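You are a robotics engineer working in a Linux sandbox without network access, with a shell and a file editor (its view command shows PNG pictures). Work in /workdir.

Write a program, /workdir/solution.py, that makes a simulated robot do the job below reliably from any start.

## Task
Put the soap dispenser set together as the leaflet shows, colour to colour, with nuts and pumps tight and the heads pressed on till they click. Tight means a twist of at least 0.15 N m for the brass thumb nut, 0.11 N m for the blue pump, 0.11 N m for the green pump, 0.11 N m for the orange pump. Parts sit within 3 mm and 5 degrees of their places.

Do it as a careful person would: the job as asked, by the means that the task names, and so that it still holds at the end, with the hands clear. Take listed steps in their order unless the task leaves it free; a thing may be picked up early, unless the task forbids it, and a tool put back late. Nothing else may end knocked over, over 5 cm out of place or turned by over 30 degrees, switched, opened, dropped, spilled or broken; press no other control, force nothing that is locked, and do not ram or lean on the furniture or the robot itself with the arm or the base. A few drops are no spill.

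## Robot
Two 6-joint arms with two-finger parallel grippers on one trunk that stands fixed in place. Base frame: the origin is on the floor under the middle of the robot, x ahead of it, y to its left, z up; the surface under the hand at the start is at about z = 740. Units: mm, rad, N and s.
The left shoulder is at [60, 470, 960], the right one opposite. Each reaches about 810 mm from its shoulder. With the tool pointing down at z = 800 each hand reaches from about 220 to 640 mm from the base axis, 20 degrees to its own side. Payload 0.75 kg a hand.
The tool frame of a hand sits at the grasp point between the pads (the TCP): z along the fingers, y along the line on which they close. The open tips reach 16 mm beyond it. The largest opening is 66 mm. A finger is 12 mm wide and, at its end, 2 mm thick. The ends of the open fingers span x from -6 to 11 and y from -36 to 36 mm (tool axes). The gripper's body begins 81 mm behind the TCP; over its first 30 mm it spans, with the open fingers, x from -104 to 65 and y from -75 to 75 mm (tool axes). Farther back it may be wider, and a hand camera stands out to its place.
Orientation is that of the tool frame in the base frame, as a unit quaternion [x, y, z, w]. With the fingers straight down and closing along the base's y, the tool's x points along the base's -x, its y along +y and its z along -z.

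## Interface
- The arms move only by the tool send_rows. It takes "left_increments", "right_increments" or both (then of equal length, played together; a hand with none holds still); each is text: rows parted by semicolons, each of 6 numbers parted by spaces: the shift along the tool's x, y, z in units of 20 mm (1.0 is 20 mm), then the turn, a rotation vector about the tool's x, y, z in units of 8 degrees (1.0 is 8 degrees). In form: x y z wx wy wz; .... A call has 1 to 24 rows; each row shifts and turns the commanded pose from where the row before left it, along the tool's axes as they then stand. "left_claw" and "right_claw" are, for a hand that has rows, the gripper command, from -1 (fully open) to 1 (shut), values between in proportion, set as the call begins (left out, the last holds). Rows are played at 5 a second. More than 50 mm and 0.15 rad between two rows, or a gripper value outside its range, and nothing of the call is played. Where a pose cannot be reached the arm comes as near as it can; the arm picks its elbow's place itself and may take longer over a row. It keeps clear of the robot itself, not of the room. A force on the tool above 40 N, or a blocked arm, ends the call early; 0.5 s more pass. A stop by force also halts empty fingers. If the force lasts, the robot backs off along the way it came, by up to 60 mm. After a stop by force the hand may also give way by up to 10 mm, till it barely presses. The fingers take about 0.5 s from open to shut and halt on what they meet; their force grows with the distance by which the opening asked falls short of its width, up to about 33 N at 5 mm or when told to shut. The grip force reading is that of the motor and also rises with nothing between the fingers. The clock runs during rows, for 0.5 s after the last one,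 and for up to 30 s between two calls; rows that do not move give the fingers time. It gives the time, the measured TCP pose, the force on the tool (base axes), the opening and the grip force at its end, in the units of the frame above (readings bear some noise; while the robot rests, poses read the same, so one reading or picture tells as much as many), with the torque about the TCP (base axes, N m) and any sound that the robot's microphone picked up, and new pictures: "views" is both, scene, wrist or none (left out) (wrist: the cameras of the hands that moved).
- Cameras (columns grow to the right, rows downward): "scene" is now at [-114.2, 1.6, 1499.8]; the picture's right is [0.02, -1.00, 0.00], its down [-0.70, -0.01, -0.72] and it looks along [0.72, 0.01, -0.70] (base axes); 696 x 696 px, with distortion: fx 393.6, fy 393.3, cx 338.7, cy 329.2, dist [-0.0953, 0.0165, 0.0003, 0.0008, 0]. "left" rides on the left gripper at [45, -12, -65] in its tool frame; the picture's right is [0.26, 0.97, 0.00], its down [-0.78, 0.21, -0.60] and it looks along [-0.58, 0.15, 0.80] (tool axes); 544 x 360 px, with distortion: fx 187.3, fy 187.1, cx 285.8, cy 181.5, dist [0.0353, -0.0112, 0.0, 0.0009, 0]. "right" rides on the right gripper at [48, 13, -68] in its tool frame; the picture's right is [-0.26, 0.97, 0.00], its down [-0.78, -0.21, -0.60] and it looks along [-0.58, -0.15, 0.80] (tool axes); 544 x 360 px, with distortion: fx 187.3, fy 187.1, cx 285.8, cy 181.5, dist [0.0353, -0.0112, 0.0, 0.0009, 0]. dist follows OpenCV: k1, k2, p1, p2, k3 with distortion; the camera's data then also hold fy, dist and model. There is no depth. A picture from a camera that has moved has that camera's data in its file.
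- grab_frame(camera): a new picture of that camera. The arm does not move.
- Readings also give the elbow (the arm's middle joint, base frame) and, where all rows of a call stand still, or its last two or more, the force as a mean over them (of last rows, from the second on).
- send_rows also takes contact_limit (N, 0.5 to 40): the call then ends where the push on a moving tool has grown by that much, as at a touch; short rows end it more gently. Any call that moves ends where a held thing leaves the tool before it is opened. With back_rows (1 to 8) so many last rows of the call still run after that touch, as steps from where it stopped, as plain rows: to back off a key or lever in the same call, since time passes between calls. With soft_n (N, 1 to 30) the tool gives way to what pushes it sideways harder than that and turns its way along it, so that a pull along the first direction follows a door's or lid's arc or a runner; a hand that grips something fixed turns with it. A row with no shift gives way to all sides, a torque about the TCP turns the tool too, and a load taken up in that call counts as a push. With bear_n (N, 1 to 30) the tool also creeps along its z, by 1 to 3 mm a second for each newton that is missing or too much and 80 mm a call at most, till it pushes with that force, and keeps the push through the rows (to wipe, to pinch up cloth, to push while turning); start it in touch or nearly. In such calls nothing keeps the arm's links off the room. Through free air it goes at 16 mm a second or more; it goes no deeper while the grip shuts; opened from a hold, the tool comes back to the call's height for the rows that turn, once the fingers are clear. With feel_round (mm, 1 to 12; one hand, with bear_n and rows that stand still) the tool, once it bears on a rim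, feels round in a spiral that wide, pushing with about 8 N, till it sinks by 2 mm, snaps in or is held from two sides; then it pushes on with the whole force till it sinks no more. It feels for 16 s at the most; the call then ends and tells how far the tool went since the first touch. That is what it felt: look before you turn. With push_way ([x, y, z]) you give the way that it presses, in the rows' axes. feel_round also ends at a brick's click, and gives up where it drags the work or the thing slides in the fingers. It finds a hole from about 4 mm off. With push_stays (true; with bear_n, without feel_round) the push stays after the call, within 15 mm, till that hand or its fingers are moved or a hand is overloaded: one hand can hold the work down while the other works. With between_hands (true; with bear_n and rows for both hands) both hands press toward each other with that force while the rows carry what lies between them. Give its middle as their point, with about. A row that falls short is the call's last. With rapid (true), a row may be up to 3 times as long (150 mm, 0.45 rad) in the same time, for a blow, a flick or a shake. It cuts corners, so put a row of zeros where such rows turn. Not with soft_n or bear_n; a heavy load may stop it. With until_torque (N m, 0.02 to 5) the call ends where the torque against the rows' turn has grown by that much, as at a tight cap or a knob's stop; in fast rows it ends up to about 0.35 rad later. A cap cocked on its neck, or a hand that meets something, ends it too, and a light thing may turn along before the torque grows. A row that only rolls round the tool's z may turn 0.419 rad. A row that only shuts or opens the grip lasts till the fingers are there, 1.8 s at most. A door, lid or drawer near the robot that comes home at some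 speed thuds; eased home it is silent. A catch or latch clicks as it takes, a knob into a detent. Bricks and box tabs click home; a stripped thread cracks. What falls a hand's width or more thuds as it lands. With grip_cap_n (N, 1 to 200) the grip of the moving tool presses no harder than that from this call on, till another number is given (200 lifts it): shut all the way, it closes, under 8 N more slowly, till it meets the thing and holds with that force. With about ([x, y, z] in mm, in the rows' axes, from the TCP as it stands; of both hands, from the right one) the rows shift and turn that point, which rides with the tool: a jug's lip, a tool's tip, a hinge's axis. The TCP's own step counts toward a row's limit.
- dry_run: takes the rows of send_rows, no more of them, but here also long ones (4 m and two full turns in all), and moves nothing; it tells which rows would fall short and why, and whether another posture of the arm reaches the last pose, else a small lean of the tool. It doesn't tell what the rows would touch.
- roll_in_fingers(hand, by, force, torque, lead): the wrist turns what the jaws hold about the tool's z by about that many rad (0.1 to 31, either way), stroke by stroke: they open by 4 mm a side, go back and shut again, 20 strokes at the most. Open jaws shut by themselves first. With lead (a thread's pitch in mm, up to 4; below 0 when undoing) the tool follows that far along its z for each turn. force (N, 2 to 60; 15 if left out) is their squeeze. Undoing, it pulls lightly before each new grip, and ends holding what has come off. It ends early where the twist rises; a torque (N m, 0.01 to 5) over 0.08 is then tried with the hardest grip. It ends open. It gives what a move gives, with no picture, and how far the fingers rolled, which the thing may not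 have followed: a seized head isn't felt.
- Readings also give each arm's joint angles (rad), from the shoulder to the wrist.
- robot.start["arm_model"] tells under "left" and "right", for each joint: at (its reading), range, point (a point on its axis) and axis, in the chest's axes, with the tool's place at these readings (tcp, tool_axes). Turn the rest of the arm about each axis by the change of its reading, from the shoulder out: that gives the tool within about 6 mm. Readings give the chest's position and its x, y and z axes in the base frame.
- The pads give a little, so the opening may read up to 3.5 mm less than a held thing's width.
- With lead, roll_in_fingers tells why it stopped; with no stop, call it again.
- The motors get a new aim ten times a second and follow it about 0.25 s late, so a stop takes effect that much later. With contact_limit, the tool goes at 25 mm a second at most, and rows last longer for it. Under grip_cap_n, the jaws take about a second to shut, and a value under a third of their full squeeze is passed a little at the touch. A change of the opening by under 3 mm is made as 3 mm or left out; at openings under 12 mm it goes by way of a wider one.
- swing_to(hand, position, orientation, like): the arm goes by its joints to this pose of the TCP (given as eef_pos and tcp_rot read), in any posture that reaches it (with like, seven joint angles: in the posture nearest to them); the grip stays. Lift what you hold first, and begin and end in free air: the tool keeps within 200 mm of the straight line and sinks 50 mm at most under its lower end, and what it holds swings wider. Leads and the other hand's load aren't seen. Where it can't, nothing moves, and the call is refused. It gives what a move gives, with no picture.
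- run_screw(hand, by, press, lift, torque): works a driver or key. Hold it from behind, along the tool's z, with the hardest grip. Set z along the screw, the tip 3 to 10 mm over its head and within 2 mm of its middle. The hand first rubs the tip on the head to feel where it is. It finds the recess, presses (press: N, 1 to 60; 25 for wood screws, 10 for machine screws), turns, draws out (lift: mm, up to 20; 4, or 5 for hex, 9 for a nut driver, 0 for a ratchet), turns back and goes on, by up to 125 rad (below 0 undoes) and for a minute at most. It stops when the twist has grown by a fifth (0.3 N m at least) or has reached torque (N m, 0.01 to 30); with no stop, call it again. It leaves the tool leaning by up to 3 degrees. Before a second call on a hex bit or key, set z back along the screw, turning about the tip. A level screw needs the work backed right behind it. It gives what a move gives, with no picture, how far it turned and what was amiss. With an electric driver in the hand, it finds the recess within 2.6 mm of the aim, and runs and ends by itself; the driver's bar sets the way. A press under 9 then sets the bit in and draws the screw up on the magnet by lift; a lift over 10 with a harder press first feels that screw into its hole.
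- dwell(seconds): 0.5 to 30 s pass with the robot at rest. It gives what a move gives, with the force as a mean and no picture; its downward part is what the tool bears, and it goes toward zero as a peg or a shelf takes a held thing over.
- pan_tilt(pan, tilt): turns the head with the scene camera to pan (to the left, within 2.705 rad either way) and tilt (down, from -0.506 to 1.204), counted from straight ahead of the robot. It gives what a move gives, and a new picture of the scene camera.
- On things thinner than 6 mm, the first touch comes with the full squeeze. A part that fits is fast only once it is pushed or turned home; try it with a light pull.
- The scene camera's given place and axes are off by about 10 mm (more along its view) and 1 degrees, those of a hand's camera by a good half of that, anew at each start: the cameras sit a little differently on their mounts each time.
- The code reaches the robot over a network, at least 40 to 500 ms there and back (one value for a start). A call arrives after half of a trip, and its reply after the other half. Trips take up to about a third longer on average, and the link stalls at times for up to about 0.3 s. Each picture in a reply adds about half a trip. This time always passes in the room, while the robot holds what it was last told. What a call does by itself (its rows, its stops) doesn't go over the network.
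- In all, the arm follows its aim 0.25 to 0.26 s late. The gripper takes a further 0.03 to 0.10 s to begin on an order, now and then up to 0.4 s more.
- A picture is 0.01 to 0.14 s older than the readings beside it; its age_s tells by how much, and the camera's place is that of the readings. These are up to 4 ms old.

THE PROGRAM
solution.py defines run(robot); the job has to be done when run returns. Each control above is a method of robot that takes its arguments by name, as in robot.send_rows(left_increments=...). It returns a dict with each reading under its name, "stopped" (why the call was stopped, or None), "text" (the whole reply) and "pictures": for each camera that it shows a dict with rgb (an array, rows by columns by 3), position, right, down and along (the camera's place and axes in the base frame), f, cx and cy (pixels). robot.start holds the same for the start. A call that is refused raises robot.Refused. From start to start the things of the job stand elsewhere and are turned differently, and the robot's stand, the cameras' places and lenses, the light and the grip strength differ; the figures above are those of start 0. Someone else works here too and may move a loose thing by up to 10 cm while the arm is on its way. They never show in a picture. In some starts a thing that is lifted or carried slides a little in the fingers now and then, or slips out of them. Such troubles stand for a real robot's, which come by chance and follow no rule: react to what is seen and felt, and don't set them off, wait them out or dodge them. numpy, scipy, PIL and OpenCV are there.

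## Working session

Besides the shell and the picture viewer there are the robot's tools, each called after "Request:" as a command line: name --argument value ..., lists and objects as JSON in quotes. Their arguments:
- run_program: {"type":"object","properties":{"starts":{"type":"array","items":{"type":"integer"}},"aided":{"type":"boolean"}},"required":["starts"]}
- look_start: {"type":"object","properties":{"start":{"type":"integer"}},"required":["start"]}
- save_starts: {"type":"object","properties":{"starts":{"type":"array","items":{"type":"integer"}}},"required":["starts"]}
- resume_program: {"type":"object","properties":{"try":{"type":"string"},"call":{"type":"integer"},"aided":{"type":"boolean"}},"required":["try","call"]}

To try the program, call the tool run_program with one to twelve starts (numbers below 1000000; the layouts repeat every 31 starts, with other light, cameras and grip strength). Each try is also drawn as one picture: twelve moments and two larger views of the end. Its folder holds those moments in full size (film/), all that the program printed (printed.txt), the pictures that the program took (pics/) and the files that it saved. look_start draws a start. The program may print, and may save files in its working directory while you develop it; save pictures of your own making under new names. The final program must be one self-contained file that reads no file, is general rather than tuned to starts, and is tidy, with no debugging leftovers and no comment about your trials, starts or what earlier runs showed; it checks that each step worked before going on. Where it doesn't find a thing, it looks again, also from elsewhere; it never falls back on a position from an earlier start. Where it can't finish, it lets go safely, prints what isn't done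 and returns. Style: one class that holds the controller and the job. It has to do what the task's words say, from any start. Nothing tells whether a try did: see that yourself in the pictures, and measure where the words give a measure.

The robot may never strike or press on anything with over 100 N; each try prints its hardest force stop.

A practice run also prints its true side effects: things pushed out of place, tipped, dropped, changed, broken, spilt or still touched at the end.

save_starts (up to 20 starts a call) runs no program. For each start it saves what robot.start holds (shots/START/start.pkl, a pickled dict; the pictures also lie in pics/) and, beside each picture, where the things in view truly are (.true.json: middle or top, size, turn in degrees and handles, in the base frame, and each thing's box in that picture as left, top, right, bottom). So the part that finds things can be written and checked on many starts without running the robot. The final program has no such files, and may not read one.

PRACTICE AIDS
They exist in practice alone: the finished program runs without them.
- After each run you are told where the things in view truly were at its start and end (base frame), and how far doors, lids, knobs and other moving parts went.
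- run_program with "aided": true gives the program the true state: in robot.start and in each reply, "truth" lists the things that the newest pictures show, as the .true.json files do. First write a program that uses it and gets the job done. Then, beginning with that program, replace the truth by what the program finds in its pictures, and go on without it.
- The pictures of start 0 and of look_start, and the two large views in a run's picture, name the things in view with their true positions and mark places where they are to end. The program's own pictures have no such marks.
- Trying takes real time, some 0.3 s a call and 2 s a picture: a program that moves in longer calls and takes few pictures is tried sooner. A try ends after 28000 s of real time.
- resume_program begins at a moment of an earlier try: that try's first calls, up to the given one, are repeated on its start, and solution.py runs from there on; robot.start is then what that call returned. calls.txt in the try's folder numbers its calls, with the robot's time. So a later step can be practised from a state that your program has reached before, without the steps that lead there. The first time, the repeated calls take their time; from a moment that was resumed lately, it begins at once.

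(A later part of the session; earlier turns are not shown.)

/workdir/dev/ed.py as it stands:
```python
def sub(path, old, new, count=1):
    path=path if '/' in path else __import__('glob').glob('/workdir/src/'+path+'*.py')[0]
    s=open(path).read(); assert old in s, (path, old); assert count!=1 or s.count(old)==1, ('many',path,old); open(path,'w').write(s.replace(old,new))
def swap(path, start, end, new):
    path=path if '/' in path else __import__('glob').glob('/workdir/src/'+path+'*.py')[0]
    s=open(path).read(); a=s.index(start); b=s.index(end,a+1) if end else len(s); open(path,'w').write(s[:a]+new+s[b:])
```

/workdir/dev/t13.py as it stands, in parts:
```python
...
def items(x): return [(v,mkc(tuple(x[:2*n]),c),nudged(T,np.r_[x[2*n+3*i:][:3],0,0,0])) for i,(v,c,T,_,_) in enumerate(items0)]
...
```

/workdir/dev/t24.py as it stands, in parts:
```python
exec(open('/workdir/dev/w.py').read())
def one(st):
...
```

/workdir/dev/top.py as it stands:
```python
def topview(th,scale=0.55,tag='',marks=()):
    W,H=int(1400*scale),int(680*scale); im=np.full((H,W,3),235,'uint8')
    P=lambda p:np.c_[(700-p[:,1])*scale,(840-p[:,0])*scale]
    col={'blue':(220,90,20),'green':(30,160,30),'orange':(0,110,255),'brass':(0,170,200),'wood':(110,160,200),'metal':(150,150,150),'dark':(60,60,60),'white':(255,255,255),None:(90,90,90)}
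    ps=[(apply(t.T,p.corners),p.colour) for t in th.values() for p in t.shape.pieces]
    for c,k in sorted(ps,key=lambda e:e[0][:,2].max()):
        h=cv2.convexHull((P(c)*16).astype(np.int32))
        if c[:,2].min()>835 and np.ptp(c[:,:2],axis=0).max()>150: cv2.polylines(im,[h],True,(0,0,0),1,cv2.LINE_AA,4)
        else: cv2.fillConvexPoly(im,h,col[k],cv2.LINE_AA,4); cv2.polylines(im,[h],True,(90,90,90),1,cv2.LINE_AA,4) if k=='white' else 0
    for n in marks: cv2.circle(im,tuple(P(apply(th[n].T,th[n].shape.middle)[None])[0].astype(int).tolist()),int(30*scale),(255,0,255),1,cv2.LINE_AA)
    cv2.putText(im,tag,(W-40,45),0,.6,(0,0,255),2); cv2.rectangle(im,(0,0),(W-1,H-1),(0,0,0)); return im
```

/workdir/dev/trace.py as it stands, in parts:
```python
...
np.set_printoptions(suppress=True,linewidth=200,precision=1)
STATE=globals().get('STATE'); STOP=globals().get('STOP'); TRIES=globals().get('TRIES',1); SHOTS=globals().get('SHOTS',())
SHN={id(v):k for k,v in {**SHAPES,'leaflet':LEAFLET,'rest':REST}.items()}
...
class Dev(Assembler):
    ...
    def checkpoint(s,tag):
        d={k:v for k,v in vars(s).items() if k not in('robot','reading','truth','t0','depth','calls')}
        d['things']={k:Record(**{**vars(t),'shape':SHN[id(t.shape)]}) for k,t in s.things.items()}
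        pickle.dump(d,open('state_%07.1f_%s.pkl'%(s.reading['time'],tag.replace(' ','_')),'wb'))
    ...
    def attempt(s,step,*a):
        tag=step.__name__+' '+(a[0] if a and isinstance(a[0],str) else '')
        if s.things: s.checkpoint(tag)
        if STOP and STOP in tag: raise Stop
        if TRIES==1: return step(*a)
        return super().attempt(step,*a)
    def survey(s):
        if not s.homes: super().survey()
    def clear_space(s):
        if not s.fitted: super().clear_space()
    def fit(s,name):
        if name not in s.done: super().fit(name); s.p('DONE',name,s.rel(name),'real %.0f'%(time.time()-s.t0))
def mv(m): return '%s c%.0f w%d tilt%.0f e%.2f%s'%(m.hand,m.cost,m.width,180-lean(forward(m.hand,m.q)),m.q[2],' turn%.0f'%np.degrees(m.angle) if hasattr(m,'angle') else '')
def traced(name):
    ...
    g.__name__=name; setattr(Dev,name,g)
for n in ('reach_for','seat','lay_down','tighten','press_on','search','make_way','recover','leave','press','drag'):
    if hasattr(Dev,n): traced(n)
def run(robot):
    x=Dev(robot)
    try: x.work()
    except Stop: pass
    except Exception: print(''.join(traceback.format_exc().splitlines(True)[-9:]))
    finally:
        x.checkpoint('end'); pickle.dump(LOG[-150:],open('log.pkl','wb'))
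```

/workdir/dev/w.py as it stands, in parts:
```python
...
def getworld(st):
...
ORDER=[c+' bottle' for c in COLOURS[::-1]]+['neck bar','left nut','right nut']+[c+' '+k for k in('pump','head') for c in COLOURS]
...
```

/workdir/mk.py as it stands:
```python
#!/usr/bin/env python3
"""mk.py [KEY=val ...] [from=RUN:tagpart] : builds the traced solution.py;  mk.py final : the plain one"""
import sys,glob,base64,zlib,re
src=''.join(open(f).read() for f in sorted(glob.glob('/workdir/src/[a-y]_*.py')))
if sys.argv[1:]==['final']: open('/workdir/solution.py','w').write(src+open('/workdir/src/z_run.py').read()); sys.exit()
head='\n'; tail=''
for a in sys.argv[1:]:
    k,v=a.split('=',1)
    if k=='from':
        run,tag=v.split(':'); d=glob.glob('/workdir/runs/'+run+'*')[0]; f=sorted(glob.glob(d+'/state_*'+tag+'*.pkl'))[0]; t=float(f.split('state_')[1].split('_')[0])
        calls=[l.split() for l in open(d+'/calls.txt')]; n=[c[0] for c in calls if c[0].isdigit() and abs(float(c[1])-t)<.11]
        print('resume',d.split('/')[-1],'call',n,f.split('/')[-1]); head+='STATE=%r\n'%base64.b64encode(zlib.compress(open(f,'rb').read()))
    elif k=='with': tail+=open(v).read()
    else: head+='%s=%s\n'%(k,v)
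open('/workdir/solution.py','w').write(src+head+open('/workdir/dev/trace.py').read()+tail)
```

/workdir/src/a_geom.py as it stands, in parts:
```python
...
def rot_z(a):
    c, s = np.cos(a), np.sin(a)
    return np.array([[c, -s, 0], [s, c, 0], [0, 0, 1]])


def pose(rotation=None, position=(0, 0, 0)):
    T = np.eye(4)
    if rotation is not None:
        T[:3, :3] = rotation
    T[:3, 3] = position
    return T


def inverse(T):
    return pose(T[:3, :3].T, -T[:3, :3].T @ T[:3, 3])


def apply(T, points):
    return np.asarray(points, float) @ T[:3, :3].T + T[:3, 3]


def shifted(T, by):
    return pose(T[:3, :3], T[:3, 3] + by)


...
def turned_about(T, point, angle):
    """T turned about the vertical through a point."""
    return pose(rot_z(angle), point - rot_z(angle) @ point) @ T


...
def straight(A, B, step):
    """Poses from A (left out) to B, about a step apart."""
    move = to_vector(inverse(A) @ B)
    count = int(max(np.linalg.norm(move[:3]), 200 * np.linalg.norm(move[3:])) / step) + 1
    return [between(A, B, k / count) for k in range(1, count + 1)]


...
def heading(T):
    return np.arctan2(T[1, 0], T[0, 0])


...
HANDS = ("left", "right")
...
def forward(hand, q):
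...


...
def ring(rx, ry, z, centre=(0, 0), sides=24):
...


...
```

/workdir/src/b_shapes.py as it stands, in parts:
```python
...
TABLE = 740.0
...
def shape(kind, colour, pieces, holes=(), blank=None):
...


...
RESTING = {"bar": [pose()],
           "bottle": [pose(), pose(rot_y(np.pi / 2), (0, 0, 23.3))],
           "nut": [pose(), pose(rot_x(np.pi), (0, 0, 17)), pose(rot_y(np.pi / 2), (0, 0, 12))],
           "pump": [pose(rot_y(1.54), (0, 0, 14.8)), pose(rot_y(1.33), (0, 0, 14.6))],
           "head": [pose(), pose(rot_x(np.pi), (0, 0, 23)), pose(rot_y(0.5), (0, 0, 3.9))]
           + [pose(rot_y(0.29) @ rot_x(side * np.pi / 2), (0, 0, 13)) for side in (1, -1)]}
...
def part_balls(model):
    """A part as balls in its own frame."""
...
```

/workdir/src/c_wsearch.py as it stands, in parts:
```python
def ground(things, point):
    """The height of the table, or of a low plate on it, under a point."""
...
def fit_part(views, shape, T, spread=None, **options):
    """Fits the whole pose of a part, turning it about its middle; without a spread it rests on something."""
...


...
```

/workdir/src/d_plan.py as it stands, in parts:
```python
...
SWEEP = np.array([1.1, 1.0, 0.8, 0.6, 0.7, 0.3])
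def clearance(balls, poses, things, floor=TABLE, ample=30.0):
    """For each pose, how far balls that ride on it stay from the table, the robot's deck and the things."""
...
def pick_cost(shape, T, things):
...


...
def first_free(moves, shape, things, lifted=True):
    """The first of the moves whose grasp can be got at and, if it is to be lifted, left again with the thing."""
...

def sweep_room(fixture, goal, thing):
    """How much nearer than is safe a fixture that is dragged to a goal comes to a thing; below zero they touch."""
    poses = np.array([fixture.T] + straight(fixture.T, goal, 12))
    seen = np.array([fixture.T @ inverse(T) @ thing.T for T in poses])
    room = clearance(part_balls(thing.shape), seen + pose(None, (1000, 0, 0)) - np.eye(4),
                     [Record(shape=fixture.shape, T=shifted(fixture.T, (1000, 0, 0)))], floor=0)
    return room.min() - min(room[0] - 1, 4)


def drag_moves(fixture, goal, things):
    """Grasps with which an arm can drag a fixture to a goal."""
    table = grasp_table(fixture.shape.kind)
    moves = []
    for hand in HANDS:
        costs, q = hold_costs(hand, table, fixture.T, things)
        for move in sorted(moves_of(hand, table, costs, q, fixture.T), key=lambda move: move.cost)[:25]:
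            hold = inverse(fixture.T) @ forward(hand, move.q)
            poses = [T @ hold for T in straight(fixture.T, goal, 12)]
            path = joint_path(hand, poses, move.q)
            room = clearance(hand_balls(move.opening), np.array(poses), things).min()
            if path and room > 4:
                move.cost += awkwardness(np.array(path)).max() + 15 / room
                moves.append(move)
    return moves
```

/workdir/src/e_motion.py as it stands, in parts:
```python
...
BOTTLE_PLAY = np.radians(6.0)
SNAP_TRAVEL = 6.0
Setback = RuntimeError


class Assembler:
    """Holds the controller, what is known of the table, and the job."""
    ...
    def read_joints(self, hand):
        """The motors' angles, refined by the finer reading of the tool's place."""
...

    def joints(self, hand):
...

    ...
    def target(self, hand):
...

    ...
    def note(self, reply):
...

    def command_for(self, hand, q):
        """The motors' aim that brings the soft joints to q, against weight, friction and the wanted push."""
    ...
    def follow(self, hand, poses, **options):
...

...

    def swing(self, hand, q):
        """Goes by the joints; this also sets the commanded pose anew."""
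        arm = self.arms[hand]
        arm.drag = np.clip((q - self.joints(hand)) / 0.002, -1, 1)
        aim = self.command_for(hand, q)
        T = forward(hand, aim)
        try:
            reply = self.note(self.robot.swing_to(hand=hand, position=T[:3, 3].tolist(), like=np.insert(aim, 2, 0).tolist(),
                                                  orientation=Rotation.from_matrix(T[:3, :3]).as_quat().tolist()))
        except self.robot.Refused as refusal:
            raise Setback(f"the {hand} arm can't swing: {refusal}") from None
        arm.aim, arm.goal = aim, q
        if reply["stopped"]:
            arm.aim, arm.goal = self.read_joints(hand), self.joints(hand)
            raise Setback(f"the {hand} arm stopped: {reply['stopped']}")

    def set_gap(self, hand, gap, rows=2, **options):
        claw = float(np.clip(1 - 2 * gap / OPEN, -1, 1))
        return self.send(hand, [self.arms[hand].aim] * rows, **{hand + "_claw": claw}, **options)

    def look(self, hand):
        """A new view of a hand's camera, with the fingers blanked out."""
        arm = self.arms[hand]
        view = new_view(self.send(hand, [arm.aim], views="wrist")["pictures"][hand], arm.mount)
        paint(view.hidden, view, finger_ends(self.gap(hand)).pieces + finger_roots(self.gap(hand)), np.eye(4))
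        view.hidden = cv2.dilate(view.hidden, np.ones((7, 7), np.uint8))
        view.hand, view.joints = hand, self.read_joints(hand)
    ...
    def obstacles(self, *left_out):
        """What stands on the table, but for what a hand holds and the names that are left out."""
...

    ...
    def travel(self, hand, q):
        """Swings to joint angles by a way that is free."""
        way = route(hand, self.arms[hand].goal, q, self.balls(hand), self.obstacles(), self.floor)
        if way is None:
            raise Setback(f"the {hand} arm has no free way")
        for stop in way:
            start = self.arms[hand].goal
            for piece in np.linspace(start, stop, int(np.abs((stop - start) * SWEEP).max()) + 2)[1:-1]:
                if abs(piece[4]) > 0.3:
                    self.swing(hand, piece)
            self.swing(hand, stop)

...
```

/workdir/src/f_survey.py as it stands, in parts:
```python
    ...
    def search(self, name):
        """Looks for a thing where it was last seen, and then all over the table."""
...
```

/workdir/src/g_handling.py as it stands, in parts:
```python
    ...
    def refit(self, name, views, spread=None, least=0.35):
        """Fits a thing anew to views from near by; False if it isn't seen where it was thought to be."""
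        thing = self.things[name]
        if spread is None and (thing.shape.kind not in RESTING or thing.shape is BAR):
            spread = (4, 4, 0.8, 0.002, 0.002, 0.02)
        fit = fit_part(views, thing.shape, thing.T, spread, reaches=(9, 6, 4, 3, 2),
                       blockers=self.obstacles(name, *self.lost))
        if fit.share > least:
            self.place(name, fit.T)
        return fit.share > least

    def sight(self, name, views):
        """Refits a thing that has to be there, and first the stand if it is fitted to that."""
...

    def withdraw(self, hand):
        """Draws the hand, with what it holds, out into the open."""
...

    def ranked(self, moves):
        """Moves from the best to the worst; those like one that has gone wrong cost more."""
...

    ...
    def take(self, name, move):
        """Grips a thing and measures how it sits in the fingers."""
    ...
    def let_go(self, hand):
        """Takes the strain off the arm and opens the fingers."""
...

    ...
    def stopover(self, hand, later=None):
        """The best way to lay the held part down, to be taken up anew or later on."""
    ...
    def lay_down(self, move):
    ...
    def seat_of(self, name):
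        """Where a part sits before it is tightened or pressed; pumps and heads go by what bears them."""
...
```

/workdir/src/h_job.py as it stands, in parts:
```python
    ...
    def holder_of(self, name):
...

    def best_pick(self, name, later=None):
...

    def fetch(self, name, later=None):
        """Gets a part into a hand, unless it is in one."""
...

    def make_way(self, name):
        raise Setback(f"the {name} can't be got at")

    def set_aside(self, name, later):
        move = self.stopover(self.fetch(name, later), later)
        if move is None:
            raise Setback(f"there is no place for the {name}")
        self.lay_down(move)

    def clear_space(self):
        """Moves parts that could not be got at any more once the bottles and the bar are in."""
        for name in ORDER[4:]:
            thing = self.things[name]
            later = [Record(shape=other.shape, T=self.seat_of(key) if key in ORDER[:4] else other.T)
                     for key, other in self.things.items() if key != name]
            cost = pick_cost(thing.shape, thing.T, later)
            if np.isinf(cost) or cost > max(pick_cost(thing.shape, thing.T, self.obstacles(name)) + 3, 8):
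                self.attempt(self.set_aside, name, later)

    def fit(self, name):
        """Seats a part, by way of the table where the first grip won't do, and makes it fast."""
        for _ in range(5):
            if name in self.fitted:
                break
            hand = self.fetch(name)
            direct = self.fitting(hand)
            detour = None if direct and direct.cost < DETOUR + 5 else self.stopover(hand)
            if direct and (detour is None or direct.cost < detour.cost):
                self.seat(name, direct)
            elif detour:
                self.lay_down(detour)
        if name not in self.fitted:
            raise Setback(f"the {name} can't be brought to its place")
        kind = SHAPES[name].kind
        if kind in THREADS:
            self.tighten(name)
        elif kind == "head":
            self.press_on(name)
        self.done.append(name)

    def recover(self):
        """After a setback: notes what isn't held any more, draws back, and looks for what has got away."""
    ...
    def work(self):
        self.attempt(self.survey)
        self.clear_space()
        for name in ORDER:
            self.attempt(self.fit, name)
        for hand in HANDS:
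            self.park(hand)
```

```bash
cd /workdir && python - <<'EOF'
exec(open('dev/ed.py').read())
swap('e_','    def swing(self','    def set_gap(','''    def swing(self, hand, q):
        """Goes by the joints, in shorter swings if need be; this also sets the commanded pose anew."""
        arm = self.arms[hand]
        length = np.abs((q - arm.goal) * SWEEP).max()
        if length < 1:
            arm.drag = np.clip((q - self.joints(hand)) / 0.002, -1, 1)
            aim = self.command_for(hand, q)
            T = forward(hand, aim)
            try:
                reply = self.note(self.robot.swing_to(
                    hand=hand, position=T[:3, 3].tolist(), like=np.insert(aim, 2, 0).tolist(),
                    orientation=Rotation.from_matrix(T[:3, :3]).as_quat().tolist()))
            except self.robot.Refused as refusal:
                if length < 0.08:
                    raise Setback(f"the {hand} arm can't swing: {refusal}") from None
            else:
                arm.aim, arm.goal = aim, q
                if reply["stopped"]:
                    arm.aim, arm.goal = self.read_joints(hand), self.joints(hand)
                    raise Setback(f"the {hand} arm stopped: {reply['stopped']}")
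                return
        halfway = [arm.goal + share * (q - arm.goal) for share in (0.5, 0.35, 0.65)]
        self.swing(hand, max(halfway, key=lambda stop: min(abs(stop[4]), 0.3)))
        self.swing(hand, q)

''')
sub('e_','''            start = self.arms[hand].goal
            for piece in np.linspace(start, stop, int(np.abs((stop - start) * SWEEP).max()) + 2)[1:-1]:
                if abs(piece[4]) > 0.3:
                    self.swing(hand, piece)
''','')
sub('g_','''        fit = fit_part(views, thing.shape, thing.T, spread,''','''        T = thing.T
        if name in self.fitted or thing.shape.kind not in RESTING:
            height = self.seat_of(name)[2, 3] - self.sunk[name] if name in self.fitted else TABLE
            T = pose(rot_z(heading(T)), np.r_[T[:2, 3], height])
        fit = fit_part(views, thing.shape, T, spread,''')
EOF
./mk.py from=045_start9:fit_green_pump
```

```text
resume 045_start9 call ['577'] state_01216.7_fit_green_pump.pkl
```

```bash
cd /workdir && python - <<'EOF'
exec(open('dev/ed.py').read())
sub('d_','''def drag_moves(''','''def rides_on(fixture, thing):
    return ground([fixture], apply(thing.T, thing.shape.middle)) > TABLE


def drag_goals(fixture, far, turns, things, area):
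    """Poses, so far away and turned by so many degrees, to which a fixture can be dragged past the things."""
    goals = [shifted(turned_about(fixture.T, fixture.T[:3, 3], np.radians(turn)), way)
             for way in (ring(far, far, 0, sides=12) if far else [0]) for turn in turns]
    return [goal for goal in goals if (area[:, :2] @ goal[:2, 3] + area[:, 2]).max() < 70 and sweeps_clear(fixture, goal, things)]


def drag_moves(''')
swap('d_','def sweep_room(','def rides_on(','''def sweeps_clear(fixture, goal, things):
    """Whether a fixture that is dragged to a goal keeps off the things that don't ride on it."""
    away = pose(None, (1000, 0, 0))
    backs = np.array([away @ inverse(T) for T in [fixture.T] + straight(fixture.T, goal, 12)])
    for thing in things:
        if not rides_on(fixture, thing):
            room = clearance(part_balls(thing.shape), backs @ thing.T, [Record(shape=fixture.shape, T=away)], floor=-99)
            if room.min() < min(room[0] - 1, 4):
                return False
    return True


''')
swap('h_','    def make_way(','    def fit(','''    def make_way(self, name):
        """Moves the thing that keeps the hands from a part."""
        thing = self.things[name]
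        gains = {}
        for other in [other for other in ORDER + list(DRAGS) if other != name and other not in self.fitted]:
            room = clearance(part_balls(thing.shape), thing.T[None], [self.things[other]], floor=0, ample=140)[0]
            if room < 140 and not (other == "stand" and self.fitted):
                gains[other] = min(pick_cost(thing.shape, thing.T, self.obstacles(name, other)), 50) + room / 30
        for other in sorted(gains, key=gains.get):
            if other in DRAGS:
                move = self.best_drag(other, self.freeing_goals(other, name))
                if move:
                    self.dragged.setdefault(other, self.things[other].T)
                    return self.drag(other, move)
            elif self.best_pick(other, self.obstacles(other)):
                return self.set_aside(other, self.obstacles(other))
        raise Setback(f"the {name} can't be got at")

    def freeing_goals(self, name, part):
        """Where to drag a fixture so that a part can be taken, the best place first."""
        fixture, thing, goals = self.things[name], self.things[part], []
        for far in DRAGS[name].distances:
            for goal in drag_goals(fixture, far, DRAGS[name].turns, self.obstacles(name), self.area):
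                motion = goal @ inverse(fixture.T)
                after = {key: Record(shape=other.shape, T=motion @ other.T) if key == name or rides_on(fixture, other) else other
                         for key, other in self.things.items()}
                cost = pick_cost(thing.shape, after.pop(part).T, list(after.values()))
                goals.append((cost + far / 50 + 2 * abs(heading(motion)), goal))
            if sum(cost < 9 for cost, _ in goals) > 2:
                break
        return [goal for cost, goal in sorted(goals, key=lambda entry: entry[0])[:25] if np.isfinite(cost)]

    def best_drag(self, name, goals):
        """The grasp that drags a fixture to the first of some goals that an arm can bring it to."""
        fixture, things = self.things[name], self.obstacles(name)
        for goal in goals:
            move = first_free(self.ranked(drag_moves(fixture, goal, things)), fixture.shape, things, False)
            if move:
                move.goal = goal
                return move
        return None

    def drag(self, name, move):
        """Drags a fixture over the table, with what lies on it."""
        hand, fixture = move.hand, self.things[name]
        riders = [key for key in ORDER if rides_on(fixture, self.things[key])]
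        self.take(name, move)
        start, hold = fixture.T, inverse(fixture.T) @ self.target(hand)
        goal = pose(rot_z(heading(move.goal @ inverse(start))) @ start[:3, :3], np.r_[move.goal[:2, 3], start[2, 3]])
        self.follow(hand, [T @ hold for T in straight(start, goal, 6)])
        self.let_go(hand)
        for key in riders:
            self.things[key].T = fixture.T @ inverse(start) @ self.things[key].T
        self.lost.update(riders)
        self.withdraw(hand)
        self.sight(name, [self.look(hand)])
        for key in riders:
            self.search(key)

    def put_back(self, name):
        """Drags a fixture that was in the way back to where it stood."""
        fixture, home = self.things[name], Record(T=self.dragged[name])
        if np.linalg.norm((fixture.T - home.T)[:2, 3]) > 28 or abs(heading(home.T @ inverse(fixture.T))) > np.radians(15):
            goals = [shifted(home.T, way) for way in [0, *ring(10, 10, 0, sides=8), *ring(22, 22, 0, sides=8)]]
            move = self.best_drag(name, (goal for goal in goals if sweeps_clear(fixture, goal, self.obstacles(name))))
            if move is None:
                raise Setback(f"the {name} can't be put back")
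            self.drag(name, move)
            self.put_back(name)

    def set_aside(self, name, later):
        move = self.stopover(self.fetch(name, later), later)
        if move is None:
            raise Setback(f"there is no place for the {name}")
        self.lay_down(move)

    def keep_in_reach(self, name):
        """Frees a part, and moves it if it could not be got at any more once the bottles and the bar are in."""
        thing = self.things[name]

        def later():
            return [Record(shape=other.shape, T=self.seat_of(key) if key in ORDER[:4] else other.T)
                    for key, other in self.things.items() if key != name]

        if not self.holder_of(name) and np.isinf(pick_cost(thing.shape, thing.T, self.obstacles(name))):
            self.make_way(name)
        if self.holder_of(name) or (pick_cost(thing.shape, thing.T, later())
                                    > min(max(pick_cost(thing.shape, thing.T, self.obstacles(name)) + 3, 8), 99)):
            self.set_aside(name, later())

''')
sub('h_','''fixture, home = self.things[name], Record(T=self.dragged[name])
        if np.linalg.norm((fixture.T - home.T)[:2, 3]) > 28 or abs(heading(home.T @ inverse(fixture.T))) > np.radians(15):
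            goals = [shifted(home.T, way)''','''fixture, home = self.things[name], self.dragged[name]
        if np.linalg.norm((fixture.T - home)[:2, 3]) > 30 or abs(heading(home @ inverse(fixture.T))) > np.radians(15):
            goals = [shifted(home, way)''')
sub('h_','''        self.clear_space()
        for name in ORDER:
            self.attempt(self.fit, name)
''','''        for name in ORDER[4:]:
            self.attempt(self.keep_in_reach, name)
        for name in ORDER:
            self.attempt(self.fit, name)
        for name in self.dragged:
            self.attempt(self.put_back, name)
''')
sub('e_','SNAP_TRAVEL = 6.0\n','''SNAP_TRAVEL = 6.0
# How far, and by how many degrees, a fixture may be dragged out of the way.
DRAGS = {"pump holder": Record(distances=(35, 70, 110, 160), turns=(0, 20, -20, 40, -40)),
         "stand": Record(distances=(12, 24), turns=(0, 8, -8))}
''')
sub('dev/trace.py','''    def clear_space(s):
        if not s.fitted: super().clear_space()
''','''    def keep_in_reach(s,name):
        if not s.fitted: super().keep_in_reach(name)
''')
sub('dev/trace.py',"if s.things: s.checkpoint(tag)","if s.things and not (s.fitted and 'keep' in tag) and not (a and a[0] in s.done): s.checkpoint(tag)")
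sub('dev/trace.py',"    def survey(s):","    def recover(s):\n        s.checkpoint('recover'); super().recover()\n    def survey(s):")
EOF
cat dev/w.py; cat > dev/t25.py <<'EOF'
exec(open('/workdir/dev/w.py').read())
import time
class Fake(Assembler):
    def __init__(s,th):
        s.things=th; s.arms={h:Record(held=None) for h in HANDS}; s.fitted=[]; s.failed=[]; s.dragged={}; s.lost=set()
        s.homes={n:t.T for n,t in th.items()}; s.area=ConvexHull([apply(t.T,t.shape.middle)[:2] for t in s.obstacles('leaflet')]).equations
    def drag(s,name,m):
        f=s.things[name]; mo=m.goal@inverse(f.T); r=[k for k in ORDER if rides_on(f,s.things[k])]
        print('  drag',name,(m.goal-f.T)[:2,3].round(),np.degrees(heading(mo)).round(),m.hand,'c%.0f'%m.cost,r)
        for k in r+[name]: s.things[k].T=mo@s.things[k].T
    def set_aside(s,name,later):
        m=s.best_pick(name,later); print('  aside',name,m and '%s c%.0f w%d'%(m.hand,m.cost,m.width))
        if m is None: s.make_way(name); return s.set_aside(name,later)
        s.things[name].T=shifted(s.things[name].T,(0,3000,0))
for n in map(int,sys.argv[1:]):
    t0=time.time(); x=Fake(getworld(n)); print(n)
    try:
        for name in ORDER[4:]: x.keep_in_reach(name)
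        for k in ORDER: x.things[k].T=x.seat_of(k)
        x.fitted=list(ORDER)
        for k in x.dragged: x.put_back(k)
    except Setback as e: print(' ',e)
    print('  t %.0f'%(time.time()-t0))
EOF
(python dev/t25.py 0 1 12 8 > v/a.txt 2>&1 &  python dev/t25.py 4 13 21 17 > v/b.txt 2>&1; wait); cat v/a.txt v/b.txt
```

```text
exec(open('/workdir/dev/off.py').read())
exec(open('/workdir/dev/top.py').read())
def getworld(st):
    Wd=pickle.load(open('/workdir/worlds/%d.pkl'%st,'rb')); th={}
    sh={'stand':STAND,'leaflet':LEAFLET,'neck bar':BAR,'peg board':PEG_BOARD,'pump holder':HOLDER}
    for n,T in Wd.items():
        c=n.split()[0]
        if n in sh: th[n]=Record(shape=sh[n],T=T)
        elif 'nut' in n: th[n]=Record(shape=NUT,T=T)
        elif 'bottle' in n: th[c+' bottle']=Record(shape=BOTTLES[c],T=T)
        elif 'head' in n: th[c+' head']=Record(shape=HEADS[c],T=T)
        else: th[n]=Record(shape=PUMPS[c],T=T)
    a,b=sorted([th.pop('nut1'),th.pop('nut2')],key=lambda t:-t.T[1,3]); th['left nut'],th['right nut']=a,b
    th['rest']=Record(shape=REST,T=up(th['neck bar'].T,-16)); return th
def goals(th,n):
    T=th['stand'].T@pose(None,(0,*SEATS[n]))
    return [(abs(wrap(a,360))/120,T@pose(rot_z(np.radians(180+a)))) for a in range(0,360,30)] if 'head' in n else [(0,T)]
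def desc(m):
    if m is None: return 'NONE'
    tool=forward(m.hand,m.q); return '%s%s %.0f w%d t%d'%(m.hand[0],'' if m.direct else '+',m.cost,m.width,180-lean(tool))
ORDER=[c+' bottle' for c in COLOURS[::-1]]+['neck bar','left nut','right nut']+[c+' '+k for k in('pump','head') for c in COLOURS]
def area_of(th): return ConvexHull([apply(t.T,t.shape.middle)[:2] for n,t in th.items() if n!='leaflet']).equations
0
  drag pump holder [  0. 160.] 0.0 right c2 []
  drag pump holder [  -0. -160.] 0.0 right c1 []
  t 6
1
  drag stand [-12.   0.] 0.0 left c1 []
  aside green pump right c12 w30
  aside blue head left c8 w26
  t 12
12
  drag pump holder [-30. -18.] -0.0 right c1 []
  drag pump holder [30. 18.] -0.0 right c1 []
  t 9
8
  drag stand [-10.   6.] 8.0 right c1 []
  aside right nut left c12 w24
  aside green pump right c21 w4
  t 7
4
  drag pump holder [-70.   0.] 0.0 right c1 ['green pump']
  drag pump holder [-18. -30.] -20.0 right c1 ['green pump']
  aside orange head left c18 w26
  drag pump holder [87. 30.] 20.0 right c1 []
  t 17
13
  aside right nut left c10 w24
  drag pump holder [18. 30.] 0.0 right c1 []
  drag pump holder [-17. -30.] -0.0 right c1 []
  t 10
21
  aside green pump left c16 w4
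  aside blue pump right c13 w4
  aside orange pump None
  drag pump holder [ 55. -95.] 20.0 right c2 []
  aside orange pump right c12 w30
  drag pump holder [-55.  95.] -20.0 right c2 []
  t 17
17
  aside orange head right c16 w26
  t 6
```

```bash
cd /workdir && python - <<'EOF'
exec(open('dev/ed.py').read())
sub('dev/trace.py',"STATE=globals()","_print=print; _tf=open('trace.txt','w')\ndef print(*a,**k):\n    _print(*[('SETBACK %s'%x if isinstance(x,Exception) else x) for x in a],file=_tf,flush=True)\nSTATE=globals()")
sub('dev/trace.py',"        x.checkpoint('end');","        _print(len(x.done),'done; real %.0f'%(time.time()-x.t0)); x.checkpoint('end');")
sub('dev/trace.py',"'drag'):","'drag','put_back'):")
EOF
cat > dev/s.sh <<'EOF'
#!/bin/bash
# s.sh RUN.. : setbacks and endings
for r in "$@"; do for d in /workdir/runs/${r}_*; do echo "== $(basename $d) done $(grep -c ' DONE' $d/trace.txt) last $(grep -E '^ *[0-9]+ ' $d/trace.txt | tail -1 | awk '{print $1}')"
awk '/^ *[0-9]+ /{t=$1} /^ *[0-9]+ +(REACH_FOR|SEAT|LAY_DOWN|TIGHTEN|PRESS_ON|DRAG|SEARCH|LEAVE)/{c=$2" "$3" "$4} /SETBACK|Error|^ +! /{print "  ",t,c,"|",substr($0,1,130)}' $d/trace.txt | grep -v 'heard: snap' | head -${N:-8}; done; done
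EOF
chmod +x dev/s.sh; ./mk.py TRIES=6
```

```text
(no output)
```

Request:
run_program --starts '[9,6,0,2,3,4,7,12]' --aided true

```text
start 9: the program ran to its end; ended at 756 s after 374 calls; force stops 0; side effects: none; picture: runs/047_start9/film.png
truly, at the start (base frame, mm): neck bar middle [315.0, 107.0, 759.0], turned -90.0 degrees; blue dispenser bottle middle [219.0, 492.0, 800.0], turned 68.0 degrees; green dispenser bottle middle [237.0, 324.0, 800.0], turned -26.0 degrees; orange dispenser bottle middle [324.0, 446.0, 800.0], turned 67.0 degrees; brass thumb nut middle [316.0, 330.0, 748.0], turned 111.0 degrees; blue pump middle [533.0, -161.0, 754.0], turned -134.0 degrees; blue pump head middle [511.0, -283.0, 751.0], turned -179.0 degrees; green pump middle [524.0, -17.0, 754.0], turned 52.0 degrees; green pump head middle [411.0, -438.0, 751.0], turned 101.0 degrees; orange pump middle [393.0, -189.0, 754.0], turned 69.0 degrees; orange pump head middle [321.0, -392.0, 751.0], turned -29.0 degrees; bar rest middle [315.0, 107.0, 748.0], turned -90.0 degrees; dispenser stand middle [418.0, 50.0, 803.0], turned -90.0 degrees; pump holder middle [438.0, -270.0, 794.0], turned -90.0 degrees; peg board middle [298.0, -260.0, 752.0], turned -90.0 degrees; leaflet middle [716.0, 19.0, 873.0], turned -90.0 degrees
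truly, at the end (base frame, mm): neck bar middle [415.0, 50.0, 850.0], turned 91.0 degrees; blue dispenser bottle middle [416.0, 137.0, 810.0], turned 91.0 degrees; green dispenser bottle middle [416.0, 50.0, 810.0], turned -87.0 degrees; orange dispenser bottle middle [418.0, -35.0, 810.0], turned -90.0 degrees; brass thumb nut middle [415.0, 194.0, 862.0], turned 29.0 degrees; blue pump middle [533.0, -161.0, 754.0], turned -134.0 degrees; green pump middle [524.0, -17.0, 754.0], turned 52.0 degrees; green pump head middle [411.0, -438.0, 751.0], turned 101.0 degrees; orange pump middle [393.0, -189.0, 754.0], turned 69.0 degrees; orange pump head middle [321.0, -392.0, 751.0], turned -29.0 degrees; dispenser stand middle [416.0, 51.0, 803.0], turned -89.0 degrees; bar rest middle [316.0, 107.0, 748.0], turned -90.0 degrees
4 done; real 893

start 6: the program ran to its end; ended at 866 s after 528 calls; force stops 2, the hardest at 40 N; side effects: ds bar is still touched; ds bar does not stay where it was left; picture: runs/047_start6/film.png
truly, at the start (base frame, mm): neck bar middle [334.0, 69.0, 759.0], turned -86.0 degrees; blue dispenser bottle middle [412.0, 304.0, 800.0], turned -85.0 degrees; green dispenser bottle middle [597.0, 354.0, 800.0], turned -62.0 degrees; orange dispenser bottle middle [376.0, 394.0, 800.0], turned -82.0 degrees; brass thumb nut middle [652.0, 192.0, 748.0], turned 113.0 degrees; brass thumb nut middle [544.0, 134.0, 748.0], turned 103.0 degrees; blue pump middle [652.0, -145.0, 754.0], turned 57.0 degrees; blue pump head middle [234.0, -230.0, 751.0], turned -16.0 degrees; green pump middle [317.0, -427.0, 754.0], turned 135.0 degrees; green pump head middle [259.0, -402.0, 751.0], turned -20.0 degrees; orange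 pump middle [491.0, -445.0, 754.0], turned 77.0 degrees; orange pump head middle [381.0, -296.0, 751.0], turned -87.0 degrees; bar rest middle [334.0, 69.0, 748.0], turned -86.0 degrees; dispenser stand middle [468.0, 0.0, 803.0], turned -90.0 degrees; peg board middle [337.0, -283.0, 752.0], turned -95.0 degrees; pump holder middle [546.0, -358.0, 794.0], turned -98.0 degrees
truly, at the end (base frame, mm): neck bar middle [469.0, 0.0, 908.0], turned -90.0 degrees; blue dispenser bottle middle [468.0, 86.0, 810.0], turned -91.0 degrees; green dispenser bottle middle [468.0, 1.0, 810.0], turned -91.0 degrees; orange dispenser bottle middle [467.0, -85.0, 810.0], turned -90.0 degrees; brass thumb nut middle [652.0, 192.0, 748.0], turned 113.0 degrees; brass thumb nut middle [544.0, 134.0, 748.0], turned 103.0 degrees; blue pump middle [652.0, -145.0, 754.0], turned 57.0 degrees; blue pump head middle [234.0, -230.0, 751.0], turned -16.0 degrees; green pump middle [317.0, -427.0, 754.0], turned 135.0 degrees; green pump head middle [259.0, -402.0, 751.0], turned -20.0 degrees; orange pump middle [491.0, -445.0, 754.0], turned 77.0 degrees; orange pump head middle [381.0, -296.0, 751.0], turned -87.0 degrees; dispenser stand middle [468.0, 0.0, 803.0], turned -90.0 degrees; bar rest middle [336.0, 66.0, 748.0], turned -85.0 degrees; leaflet middle [794.0, -74.0, 873.0], turned -91.0 degrees; peg board middle [337.0, -283.0, 752.0], turned -95.0 degrees
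3 done; real 966

start 0: the program ran to its end; ended at 483 s after 272 calls; force stops 0; side effects: ds bar is still touched; picture: runs/047_start0/film.png
truly, at the start (base frame, mm): neck bar middle [389.0, 44.0, 759.0], turned -93.0 degrees; blue dispenser bottle middle [539.0, 517.0, 800.0], turned 118.0 degrees; green dispenser bottle middle [376.0, 280.0, 800.0], turned -103.0 degrees; orange dispenser bottle middle [583.0, 302.0, 800.0], turned 9.0 degrees; brass thumb nut middle [737.0, 486.0, 748.0], turned -136.0 degrees; brass thumb nut middle [388.0, 457.0, 748.0], turned 48.0 degrees; blue pump middle [567.0, -433.0, 754.0], turned -52.0 degrees; blue pump head middle [356.0, -324.0, 751.0], turned -108.0 degrees; green pump middle [696.0, -386.0, 754.0], turned 108.0 degrees; green pump head middle [579.0, -231.0, 751.0], turned -28.0 degrees; orange pump middle [716.0, -273.0, 754.0], turned 82.0 degrees; orange pump head middle [485.0, 55.0, 751.0], turned 49.0 degrees; bar rest middle [389.0, 44.0, 748.0], turned -93.0 degrees; dispenser stand middle [568.0, 50.0, 803.0], turned -90.0 degrees; peg board middle [521.0, -258.0, 752.0], turned -102.0 degrees
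truly, at the end (base frame, mm): neck bar middle [581.0, 63.0, 910.0], turned -86.0 degrees; blue dispenser bottle middle [568.0, 135.0, 810.0], turned 91.0 degrees; green dispenser bottle middle [568.0, 50.0, 810.0], turned -90.0 degrees; orange dispenser bottle middle [568.0, -35.0, 810.0], turned -89.0 degrees; brass thumb nut middle [388.0, 457.0, 748.0], turned 48.0 degrees; blue pump middle [567.0, -433.0, 754.0], turned -52.0 degrees; blue pump head middle [356.0, -324.0, 751.0], turned -108.0 degrees; green pump middle [696.0, -386.0, 754.0], turned 108.0 degrees; green pump head middle [576.0, -230.0, 751.0], turned -24.0 degrees; orange pump middle [716.0, -273.0, 754.0], turned 82.0 degrees; orange pump head middle [485.0, 55.0, 751.0], turned 49.0 degrees; dispenser stand middle [568.0, 50.0, 803.0], turned -90.0 degrees; pump holder middle [646.0, -142.0, 794.0], turned -101.0 degrees; peg board middle [521.0, -258.0, 752.0], turned -102.0 degrees; bar rest middle [389.0, 43.0, 748.0], turned -93.0 degrees; leaflet middle [853.0, 173.0, 873.0], turned -83.0 degrees
3 done; real 571

start 2: the program ran to its end; ended at 1189 s after 627 calls; force stops 0; side effects: none; picture: runs/047_start2/film.png
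truly, at the start (base frame, mm): neck bar middle [313.0, 50.0, 759.0], turned -90.0 degrees; blue dispenser bottle middle [396.0, 351.0, 800.0], turned 3.0 degrees; green dispenser bottle middle [271.0, 261.0, 800.0], turned -144.0 degrees; orange dispenser bottle middle [270.0, 388.0, 800.0], turned 152.0 degrees; brass thumb nut middle [453.0, 451.0, 748.0], turned -121.0 degrees; brass thumb nut middle [612.0, 96.0, 748.0], turned 17.0 degrees; blue pump middle [545.0, -73.0, 754.0], turned -104.0 degrees; blue pump head middle [264.0, -304.0, 751.0], turned -155.0 degrees; green pump middle [229.0, -151.0, 746.0], turned 72.0 degrees; green pump head middle [408.0, -236.0, 751.0], turned 3.0 degrees; orange pump middle [378.0, -113.0, 755.0], turned -130.0 degrees; orange pump head middle [386.0, 111.0, 751.0], turned -102.0 degrees; pump holder middle [488.0, -270.0, 794.0], turned -90.0 degrees; peg board middle [348.0, -260.0, 752.0], turned -90.0 degrees; dispenser stand middle [468.0, 50.0, 803.0], turned -90.0 degrees; bar rest middle [313.0, 50.0, 748.0], turned -90.0 degrees
truly, at the end (base frame, mm): neck bar middle [533.0, 62.0, 743.0], turned -90.0 degrees; blue dispenser bottle middle [469.0, 134.0, 810.0], turned -92.0 degrees; green dispenser bottle middle [457.0, 39.0, 815.0], turned -87.0 degrees; orange dispenser bottle middle [469.0, -36.0, 810.0], turned 87.0 degrees; brass thumb nut middle [453.0, 451.0, 748.0], turned -121.0 degrees; brass thumb nut middle [434.0, 350.0, 748.0], turned -63.0 degrees; blue pump middle [364.0, 452.0, 754.0], turned 89.0 degrees; blue pump head middle [264.0, -304.0, 751.0], turned -155.0 degrees; green pump middle [229.0, -151.0, 746.0], turned 72.0 degrees; green pump head middle [408.0, -236.0, 751.0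], turned 3.0 degrees; orange pump middle [264.0, -108.0, 754.0], turned -91.0 degrees; orange pump head middle [329.0, 270.0, 751.0], turned -1.0 degrees; peg board middle [348.0, -260.0, 752.0], turned -90.0 degrees; bar rest middle [312.0, 50.0, 748.0], turned -90.0 degrees; dispenser stand middle [468.0, 50.0, 803.0], turned -90.0 degrees; pump holder middle [488.0, -270.0, 794.0], turned -90.0 degrees
3 done; real 1284

start 3: the program ran to its end; ended at 1613 s after 1001 calls; force stops 0; side effects: none; picture: runs/047_start3/film.png
truly, at the start (base frame, mm): neck bar middle [359.0, -2.0, 759.0], turned -85.0 degrees; blue dispenser bottle middle [385.0, 362.0, 800.0], turned 165.0 degrees; green dispenser bottle middle [291.0, 230.0, 800.0], turned -59.0 degrees; orange dispenser bottle middle [440.0, 453.0, 800.0], turned 100.0 degrees; brass thumb nut middle [561.0, 63.0, 748.0], turned -33.0 degrees; brass thumb nut middle [682.0, 298.0, 748.0], turned -1.0 degrees; blue pump middle [467.0, -445.0, 754.0], turned 159.0 degrees; blue pump head middle [312.0, -312.0, 751.0], turned 105.0 degrees; green pump middle [244.0, -137.0, 754.0], turned -105.0 degrees; green pump head middle [581.0, -299.0, 751.0], turned 99.0 degrees; orange pump middle [448.0, -371.0, 758.0], turned 114.0 degrees; orange pump head middle [358.0, -211.0, 751.0], turned 98.0 degrees; bar rest middle [359.0, -2.0, 748.0], turned -85.0 degrees; dispenser stand middle [468.0, 0.0, 803.0], turned -90.0 degrees; peg board middle [347.0, -324.0, 752.0], turned -88.0 degrees; pump holder middle [490.0, -335.0, 794.0], turned -86.0 degrees
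truly, at the end (base frame, mm): neck bar middle [467.0, 2.0, 850.0], turned -90.0 degrees; blue dispenser bottle middle [468.0, 86.0, 810.0], turned 91.0 degrees; green dispenser bottle middle [469.0, 2.0, 810.0], turned -89.0 degrees; orange dispenser bottle middle [469.0, -84.0, 810.0], turned 93.0 degrees; brass thumb nut middle [290.0, -3.0, 748.0], turned -102.0 degrees; brass thumb nut middle [469.0, 144.0, 862.0], turned -47.0 degrees; blue pump middle [467.0, -445.0, 754.0], turned 159.0 degrees; blue pump head middle [312.0, -312.0, 751.0], turned 105.0 degrees; green pump middle [244.0, -137.0, 754.0], turned -105.0 degrees; green pump head middle [581.0, -299.0, 751.0], turned 99.0 degrees; orange pump middle [448.0, -371.0, 758.0], turned 114.0 degrees; orange pump head middle [358.0, -211.0, 751.0], turned 98.0 degrees; dispenser stand middle [468.0, 1.0, 803.0], turned -90.0 degrees; bar rest middle [361.0, -11.0, 748.0], turned -83.0 degrees; leaflet middle [762.0, 11.0, 873.0], turned -86.0 degrees; pump holder middle [490.0, -335.0, 794.0], turned -86.0 degrees
4 done; real 1768

start 4: the program ran to its end; ended at 1366 s after 803 calls; force stops 0; side effects: ds holder was pushed out of place; ds bar is still touched; picture: runs/047_start4/film.png
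truly, at the start (base frame, mm): neck bar middle [344.0, 144.0, 759.0], turned -99.0 degrees; blue dispenser bottle middle [494.0, 442.0, 800.0], turned -137.0 degrees; green dispenser bottle middle [705.0, 491.0, 800.0], turned -24.0 degrees; orange dispenser bottle middle [356.0, 366.0, 800.0], turned -91.0 degrees; brass thumb nut middle [339.0, 460.0, 748.0], turned 77.0 degrees; brass thumb nut middle [478.0, 342.0, 748.0], turned 67.0 degrees; blue pump middle [703.0, -167.0, 754.0], turned 2.0 degrees; blue pump head middle [311.0, -130.0, 751.0], turned -20.0 degrees; green pump middle [668.0, -116.0, 753.0], turned -5.0 degrees; green pump head middle [313.0, -65.0, 751.0], turned 65.0 degrees; orange pump middle [441.0, 61.0, 754.0], turned 80.0 degrees; orange pump head middle [600.0, 20.0, 751.0], turned 48.0 degrees; peg board middle [398.0, -160.0, 752.0], turned -90.0 degrees; bar rest middle [344.0, 144.0, 748.0], turned -99.0 degrees; pump holder middle [589.0, -187.0, 794.0], turned -95.0 degrees; dispenser stand middle [518.0, 150.0, 803.0], turned -90.0 degrees
truly, at the end (base frame, mm): neck bar middle [424.0, 196.0, 906.0], turned 81.0 degrees; blue dispenser bottle middle [497.0, 212.0, 812.0], turned -73.0 degrees; green dispenser bottle middle [517.0, 150.0, 810.0], turned -89.0 degrees; orange dispenser bottle middle [517.0, 65.0, 810.0], turned -90.0 degrees; brass thumb nut middle [339.0, 460.0, 748.0], turned 77.0 degrees; brass thumb nut middle [478.0, 342.0, 748.0], turned 67.0 degrees; blue pump middle [703.0, -167.0, 754.0], turned 2.0 degrees; blue pump head middle [311.0, -130.0, 751.0], turned -20.0 degrees; green pump middle [628.0, -143.0, 754.0], turned -74.0 degrees; green pump head middle [313.0, -65.0, 751.0], turned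 65.0 degrees; orange pump middle [441.0, 61.0, 754.0], turned 80.0 degrees; orange pump head middle [609.0, 430.0, 751.0], turned -179.0 degrees; dispenser stand middle [518.0, 150.0, 803.0], turned -90.0 degrees; bar rest middle [350.0, 134.0, 748.0], turned -99.0 degrees; peg board middle [398.0, -160.0, 752.0], turned -90.0 degrees; leaflet middle [821.0, 145.0, 873.0], turned -85.0 degrees
3 done; real 1378

start 7: the program ran to its end; ended at 1451 s after 678 calls; force stops 0; side effects: none; picture: runs/047_start7/film.png
truly, at the start (base frame, mm): neck bar middle [306.0, 121.0, 759.0], turned -87.0 degrees; blue dispenser bottle middle [453.0, 447.0, 800.0], turned 136.0 degrees; green dispenser bottle middle [593.0, 78.0, 800.0], turned -62.0 degrees; orange dispenser bottle middle [355.0, 352.0, 800.0], turned -169.0 degrees; brass thumb nut middle [464.0, 348.0, 748.0], turned 1.0 degrees; brass thumb nut middle [619.0, 342.0, 748.0], turned -168.0 degrees; blue pump middle [532.0, -212.0, 754.0], turned -21.0 degrees; blue pump head middle [567.0, -298.0, 751.0], turned 28.0 degrees; green pump middle [478.0, -476.0, 754.0], turned -104.0 degrees; green pump head middle [300.0, -293.0, 763.0], turned -175.0 degrees; orange pump middle [598.0, -20.0, 754.0], turned 0.0 degrees; orange pump head middle [233.0, -28.0, 751.0], turned -170.0 degrees; bar rest middle [306.0, 121.0, 748.0], turned -87.0 degrees; dispenser stand middle [468.0, 50.0, 803.0], turned -90.0 degrees; peg board middle [306.0, -210.0, 752.0], turned -95.0 degrees; pump holder middle [466.0, -324.0, 794.0], turned -79.0 degrees
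truly, at the end (base frame, mm): neck bar middle [467.0, 52.0, 850.0], turned -90.0 degrees; blue dispenser bottle middle [468.0, 135.0, 810.0], turned 89.0 degrees; green dispenser bottle middle [467.0, 51.0, 810.0], turned -89.0 degrees; orange dispenser bottle middle [467.0, -34.0, 810.0], turned -91.0 degrees; brass thumb nut middle [468.0, 193.0, 862.0], turned 12.0 degrees; brass thumb nut middle [473.0, 420.0, 748.0], turned -163.0 degrees; blue pump middle [532.0, -212.0, 754.0], turned -21.0 degrees; blue pump head middle [567.0, -298.0, 751.0], turned 28.0 degrees; green pump middle [478.0, -476.0, 754.0], turned -104.0 degrees; green pump head middle [300.0, -293.0, 763.0], turned -175.0 degrees; orange pump middle [371.0, -357.0, 754.0], turned 90.0 degrees; orange pump head middle [233.0, -28.0, 751.0], turned -170.0 degrees; bar rest middle [307.0, 120.0, 748.0], turned -87.0 degrees; dispenser stand middle [468.0, 50.0, 803.0], turned -90.0 degrees; leaflet middle [781.0, 119.0, 873.0], turned -88.0 degrees; pump holder middle [466.0, -324.0, 794.0], turned -79.0 degrees
5 done; real 1570

start 12: the program ran to its end; ended at 2445 s after 1044 calls; force stops 0; side effects: none; picture: runs/047_start12/film.png
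truly, at the start (base frame, mm): neck bar middle [281.0, 126.0, 759.0], turned -95.0 degrees; blue dispenser bottle middle [527.0, 394.0, 800.0], turned 32.0 degrees; green dispenser bottle middle [566.0, 191.0, 800.0], turned 85.0 degrees; orange dispenser bottle middle [298.0, 460.0, 800.0], turned 16.0 degrees; brass thumb nut middle [389.0, -19.0, 748.0], turned -109.0 degrees; brass thumb nut middle [328.0, 372.0, 748.0], turned 106.0 degrees; blue pump middle [547.0, -188.0, 754.0], turned 136.0 degrees; blue pump head middle [583.0, -279.0, 751.0], turned 111.0 degrees; green pump middle [542.0, -88.0, 754.0], turned -113.0 degrees; green pump head middle [299.0, -310.0, 751.0], turned -111.0 degrees; orange pump middle [572.0, 71.0, 754.0], turned 50.0 degrees; orange pump head middle [311.0, -345.0, 751.0], turned 157.0 degrees; peg board middle [314.0, -156.0, 752.0], turned -114.0 degrees; pump holder middle [488.0, -220.0, 794.0], turned -90.0 degrees; bar rest middle [281.0, 126.0, 748.0], turned -95.0 degrees; dispenser stand middle [468.0, 100.0, 803.0], turned -90.0 degrees
truly, at the end (base frame, mm): neck bar middle [466.0, 102.0, 850.0], turned -90.0 degrees; blue dispenser bottle middle [467.0, 186.0, 810.0], turned 88.0 degrees; green dispenser bottle middle [467.0, 101.0, 810.0], turned 91.0 degrees; orange dispenser bottle middle [468.0, 15.0, 810.0], turned 89.0 degrees; brass thumb nut middle [468.0, -42.0, 862.0], turned -74.0 degrees; brass thumb nut middle [466.0, 244.0, 862.0], turned 14.0 degrees; blue pump middle [547.0, -188.0, 754.0], turned 136.0 degrees; blue pump head middle [583.0, -279.0, 751.0], turned 111.0 degrees; green pump middle [542.0, -88.0, 754.0], turned -113.0 degrees; green pump head middle [299.0, -310.0, 751.0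], turned -111.0 degrees; orange pump middle [572.0, 71.0, 754.0], turned 50.0 degrees; orange pump head middle [311.0, -345.0, 751.0], turned 157.0 degrees; dispenser stand middle [467.0, 101.0, 803.0], turned -90.0 degrees; pump holder middle [488.0, -220.0, 794.0], turned -90.0 degrees; peg board middle [314.0, -156.0, 752.0], turned -114.0 degrees; bar rest middle [281.0, 125.0, 748.0], turned -95.0 degrees
5 done; real 2196
```

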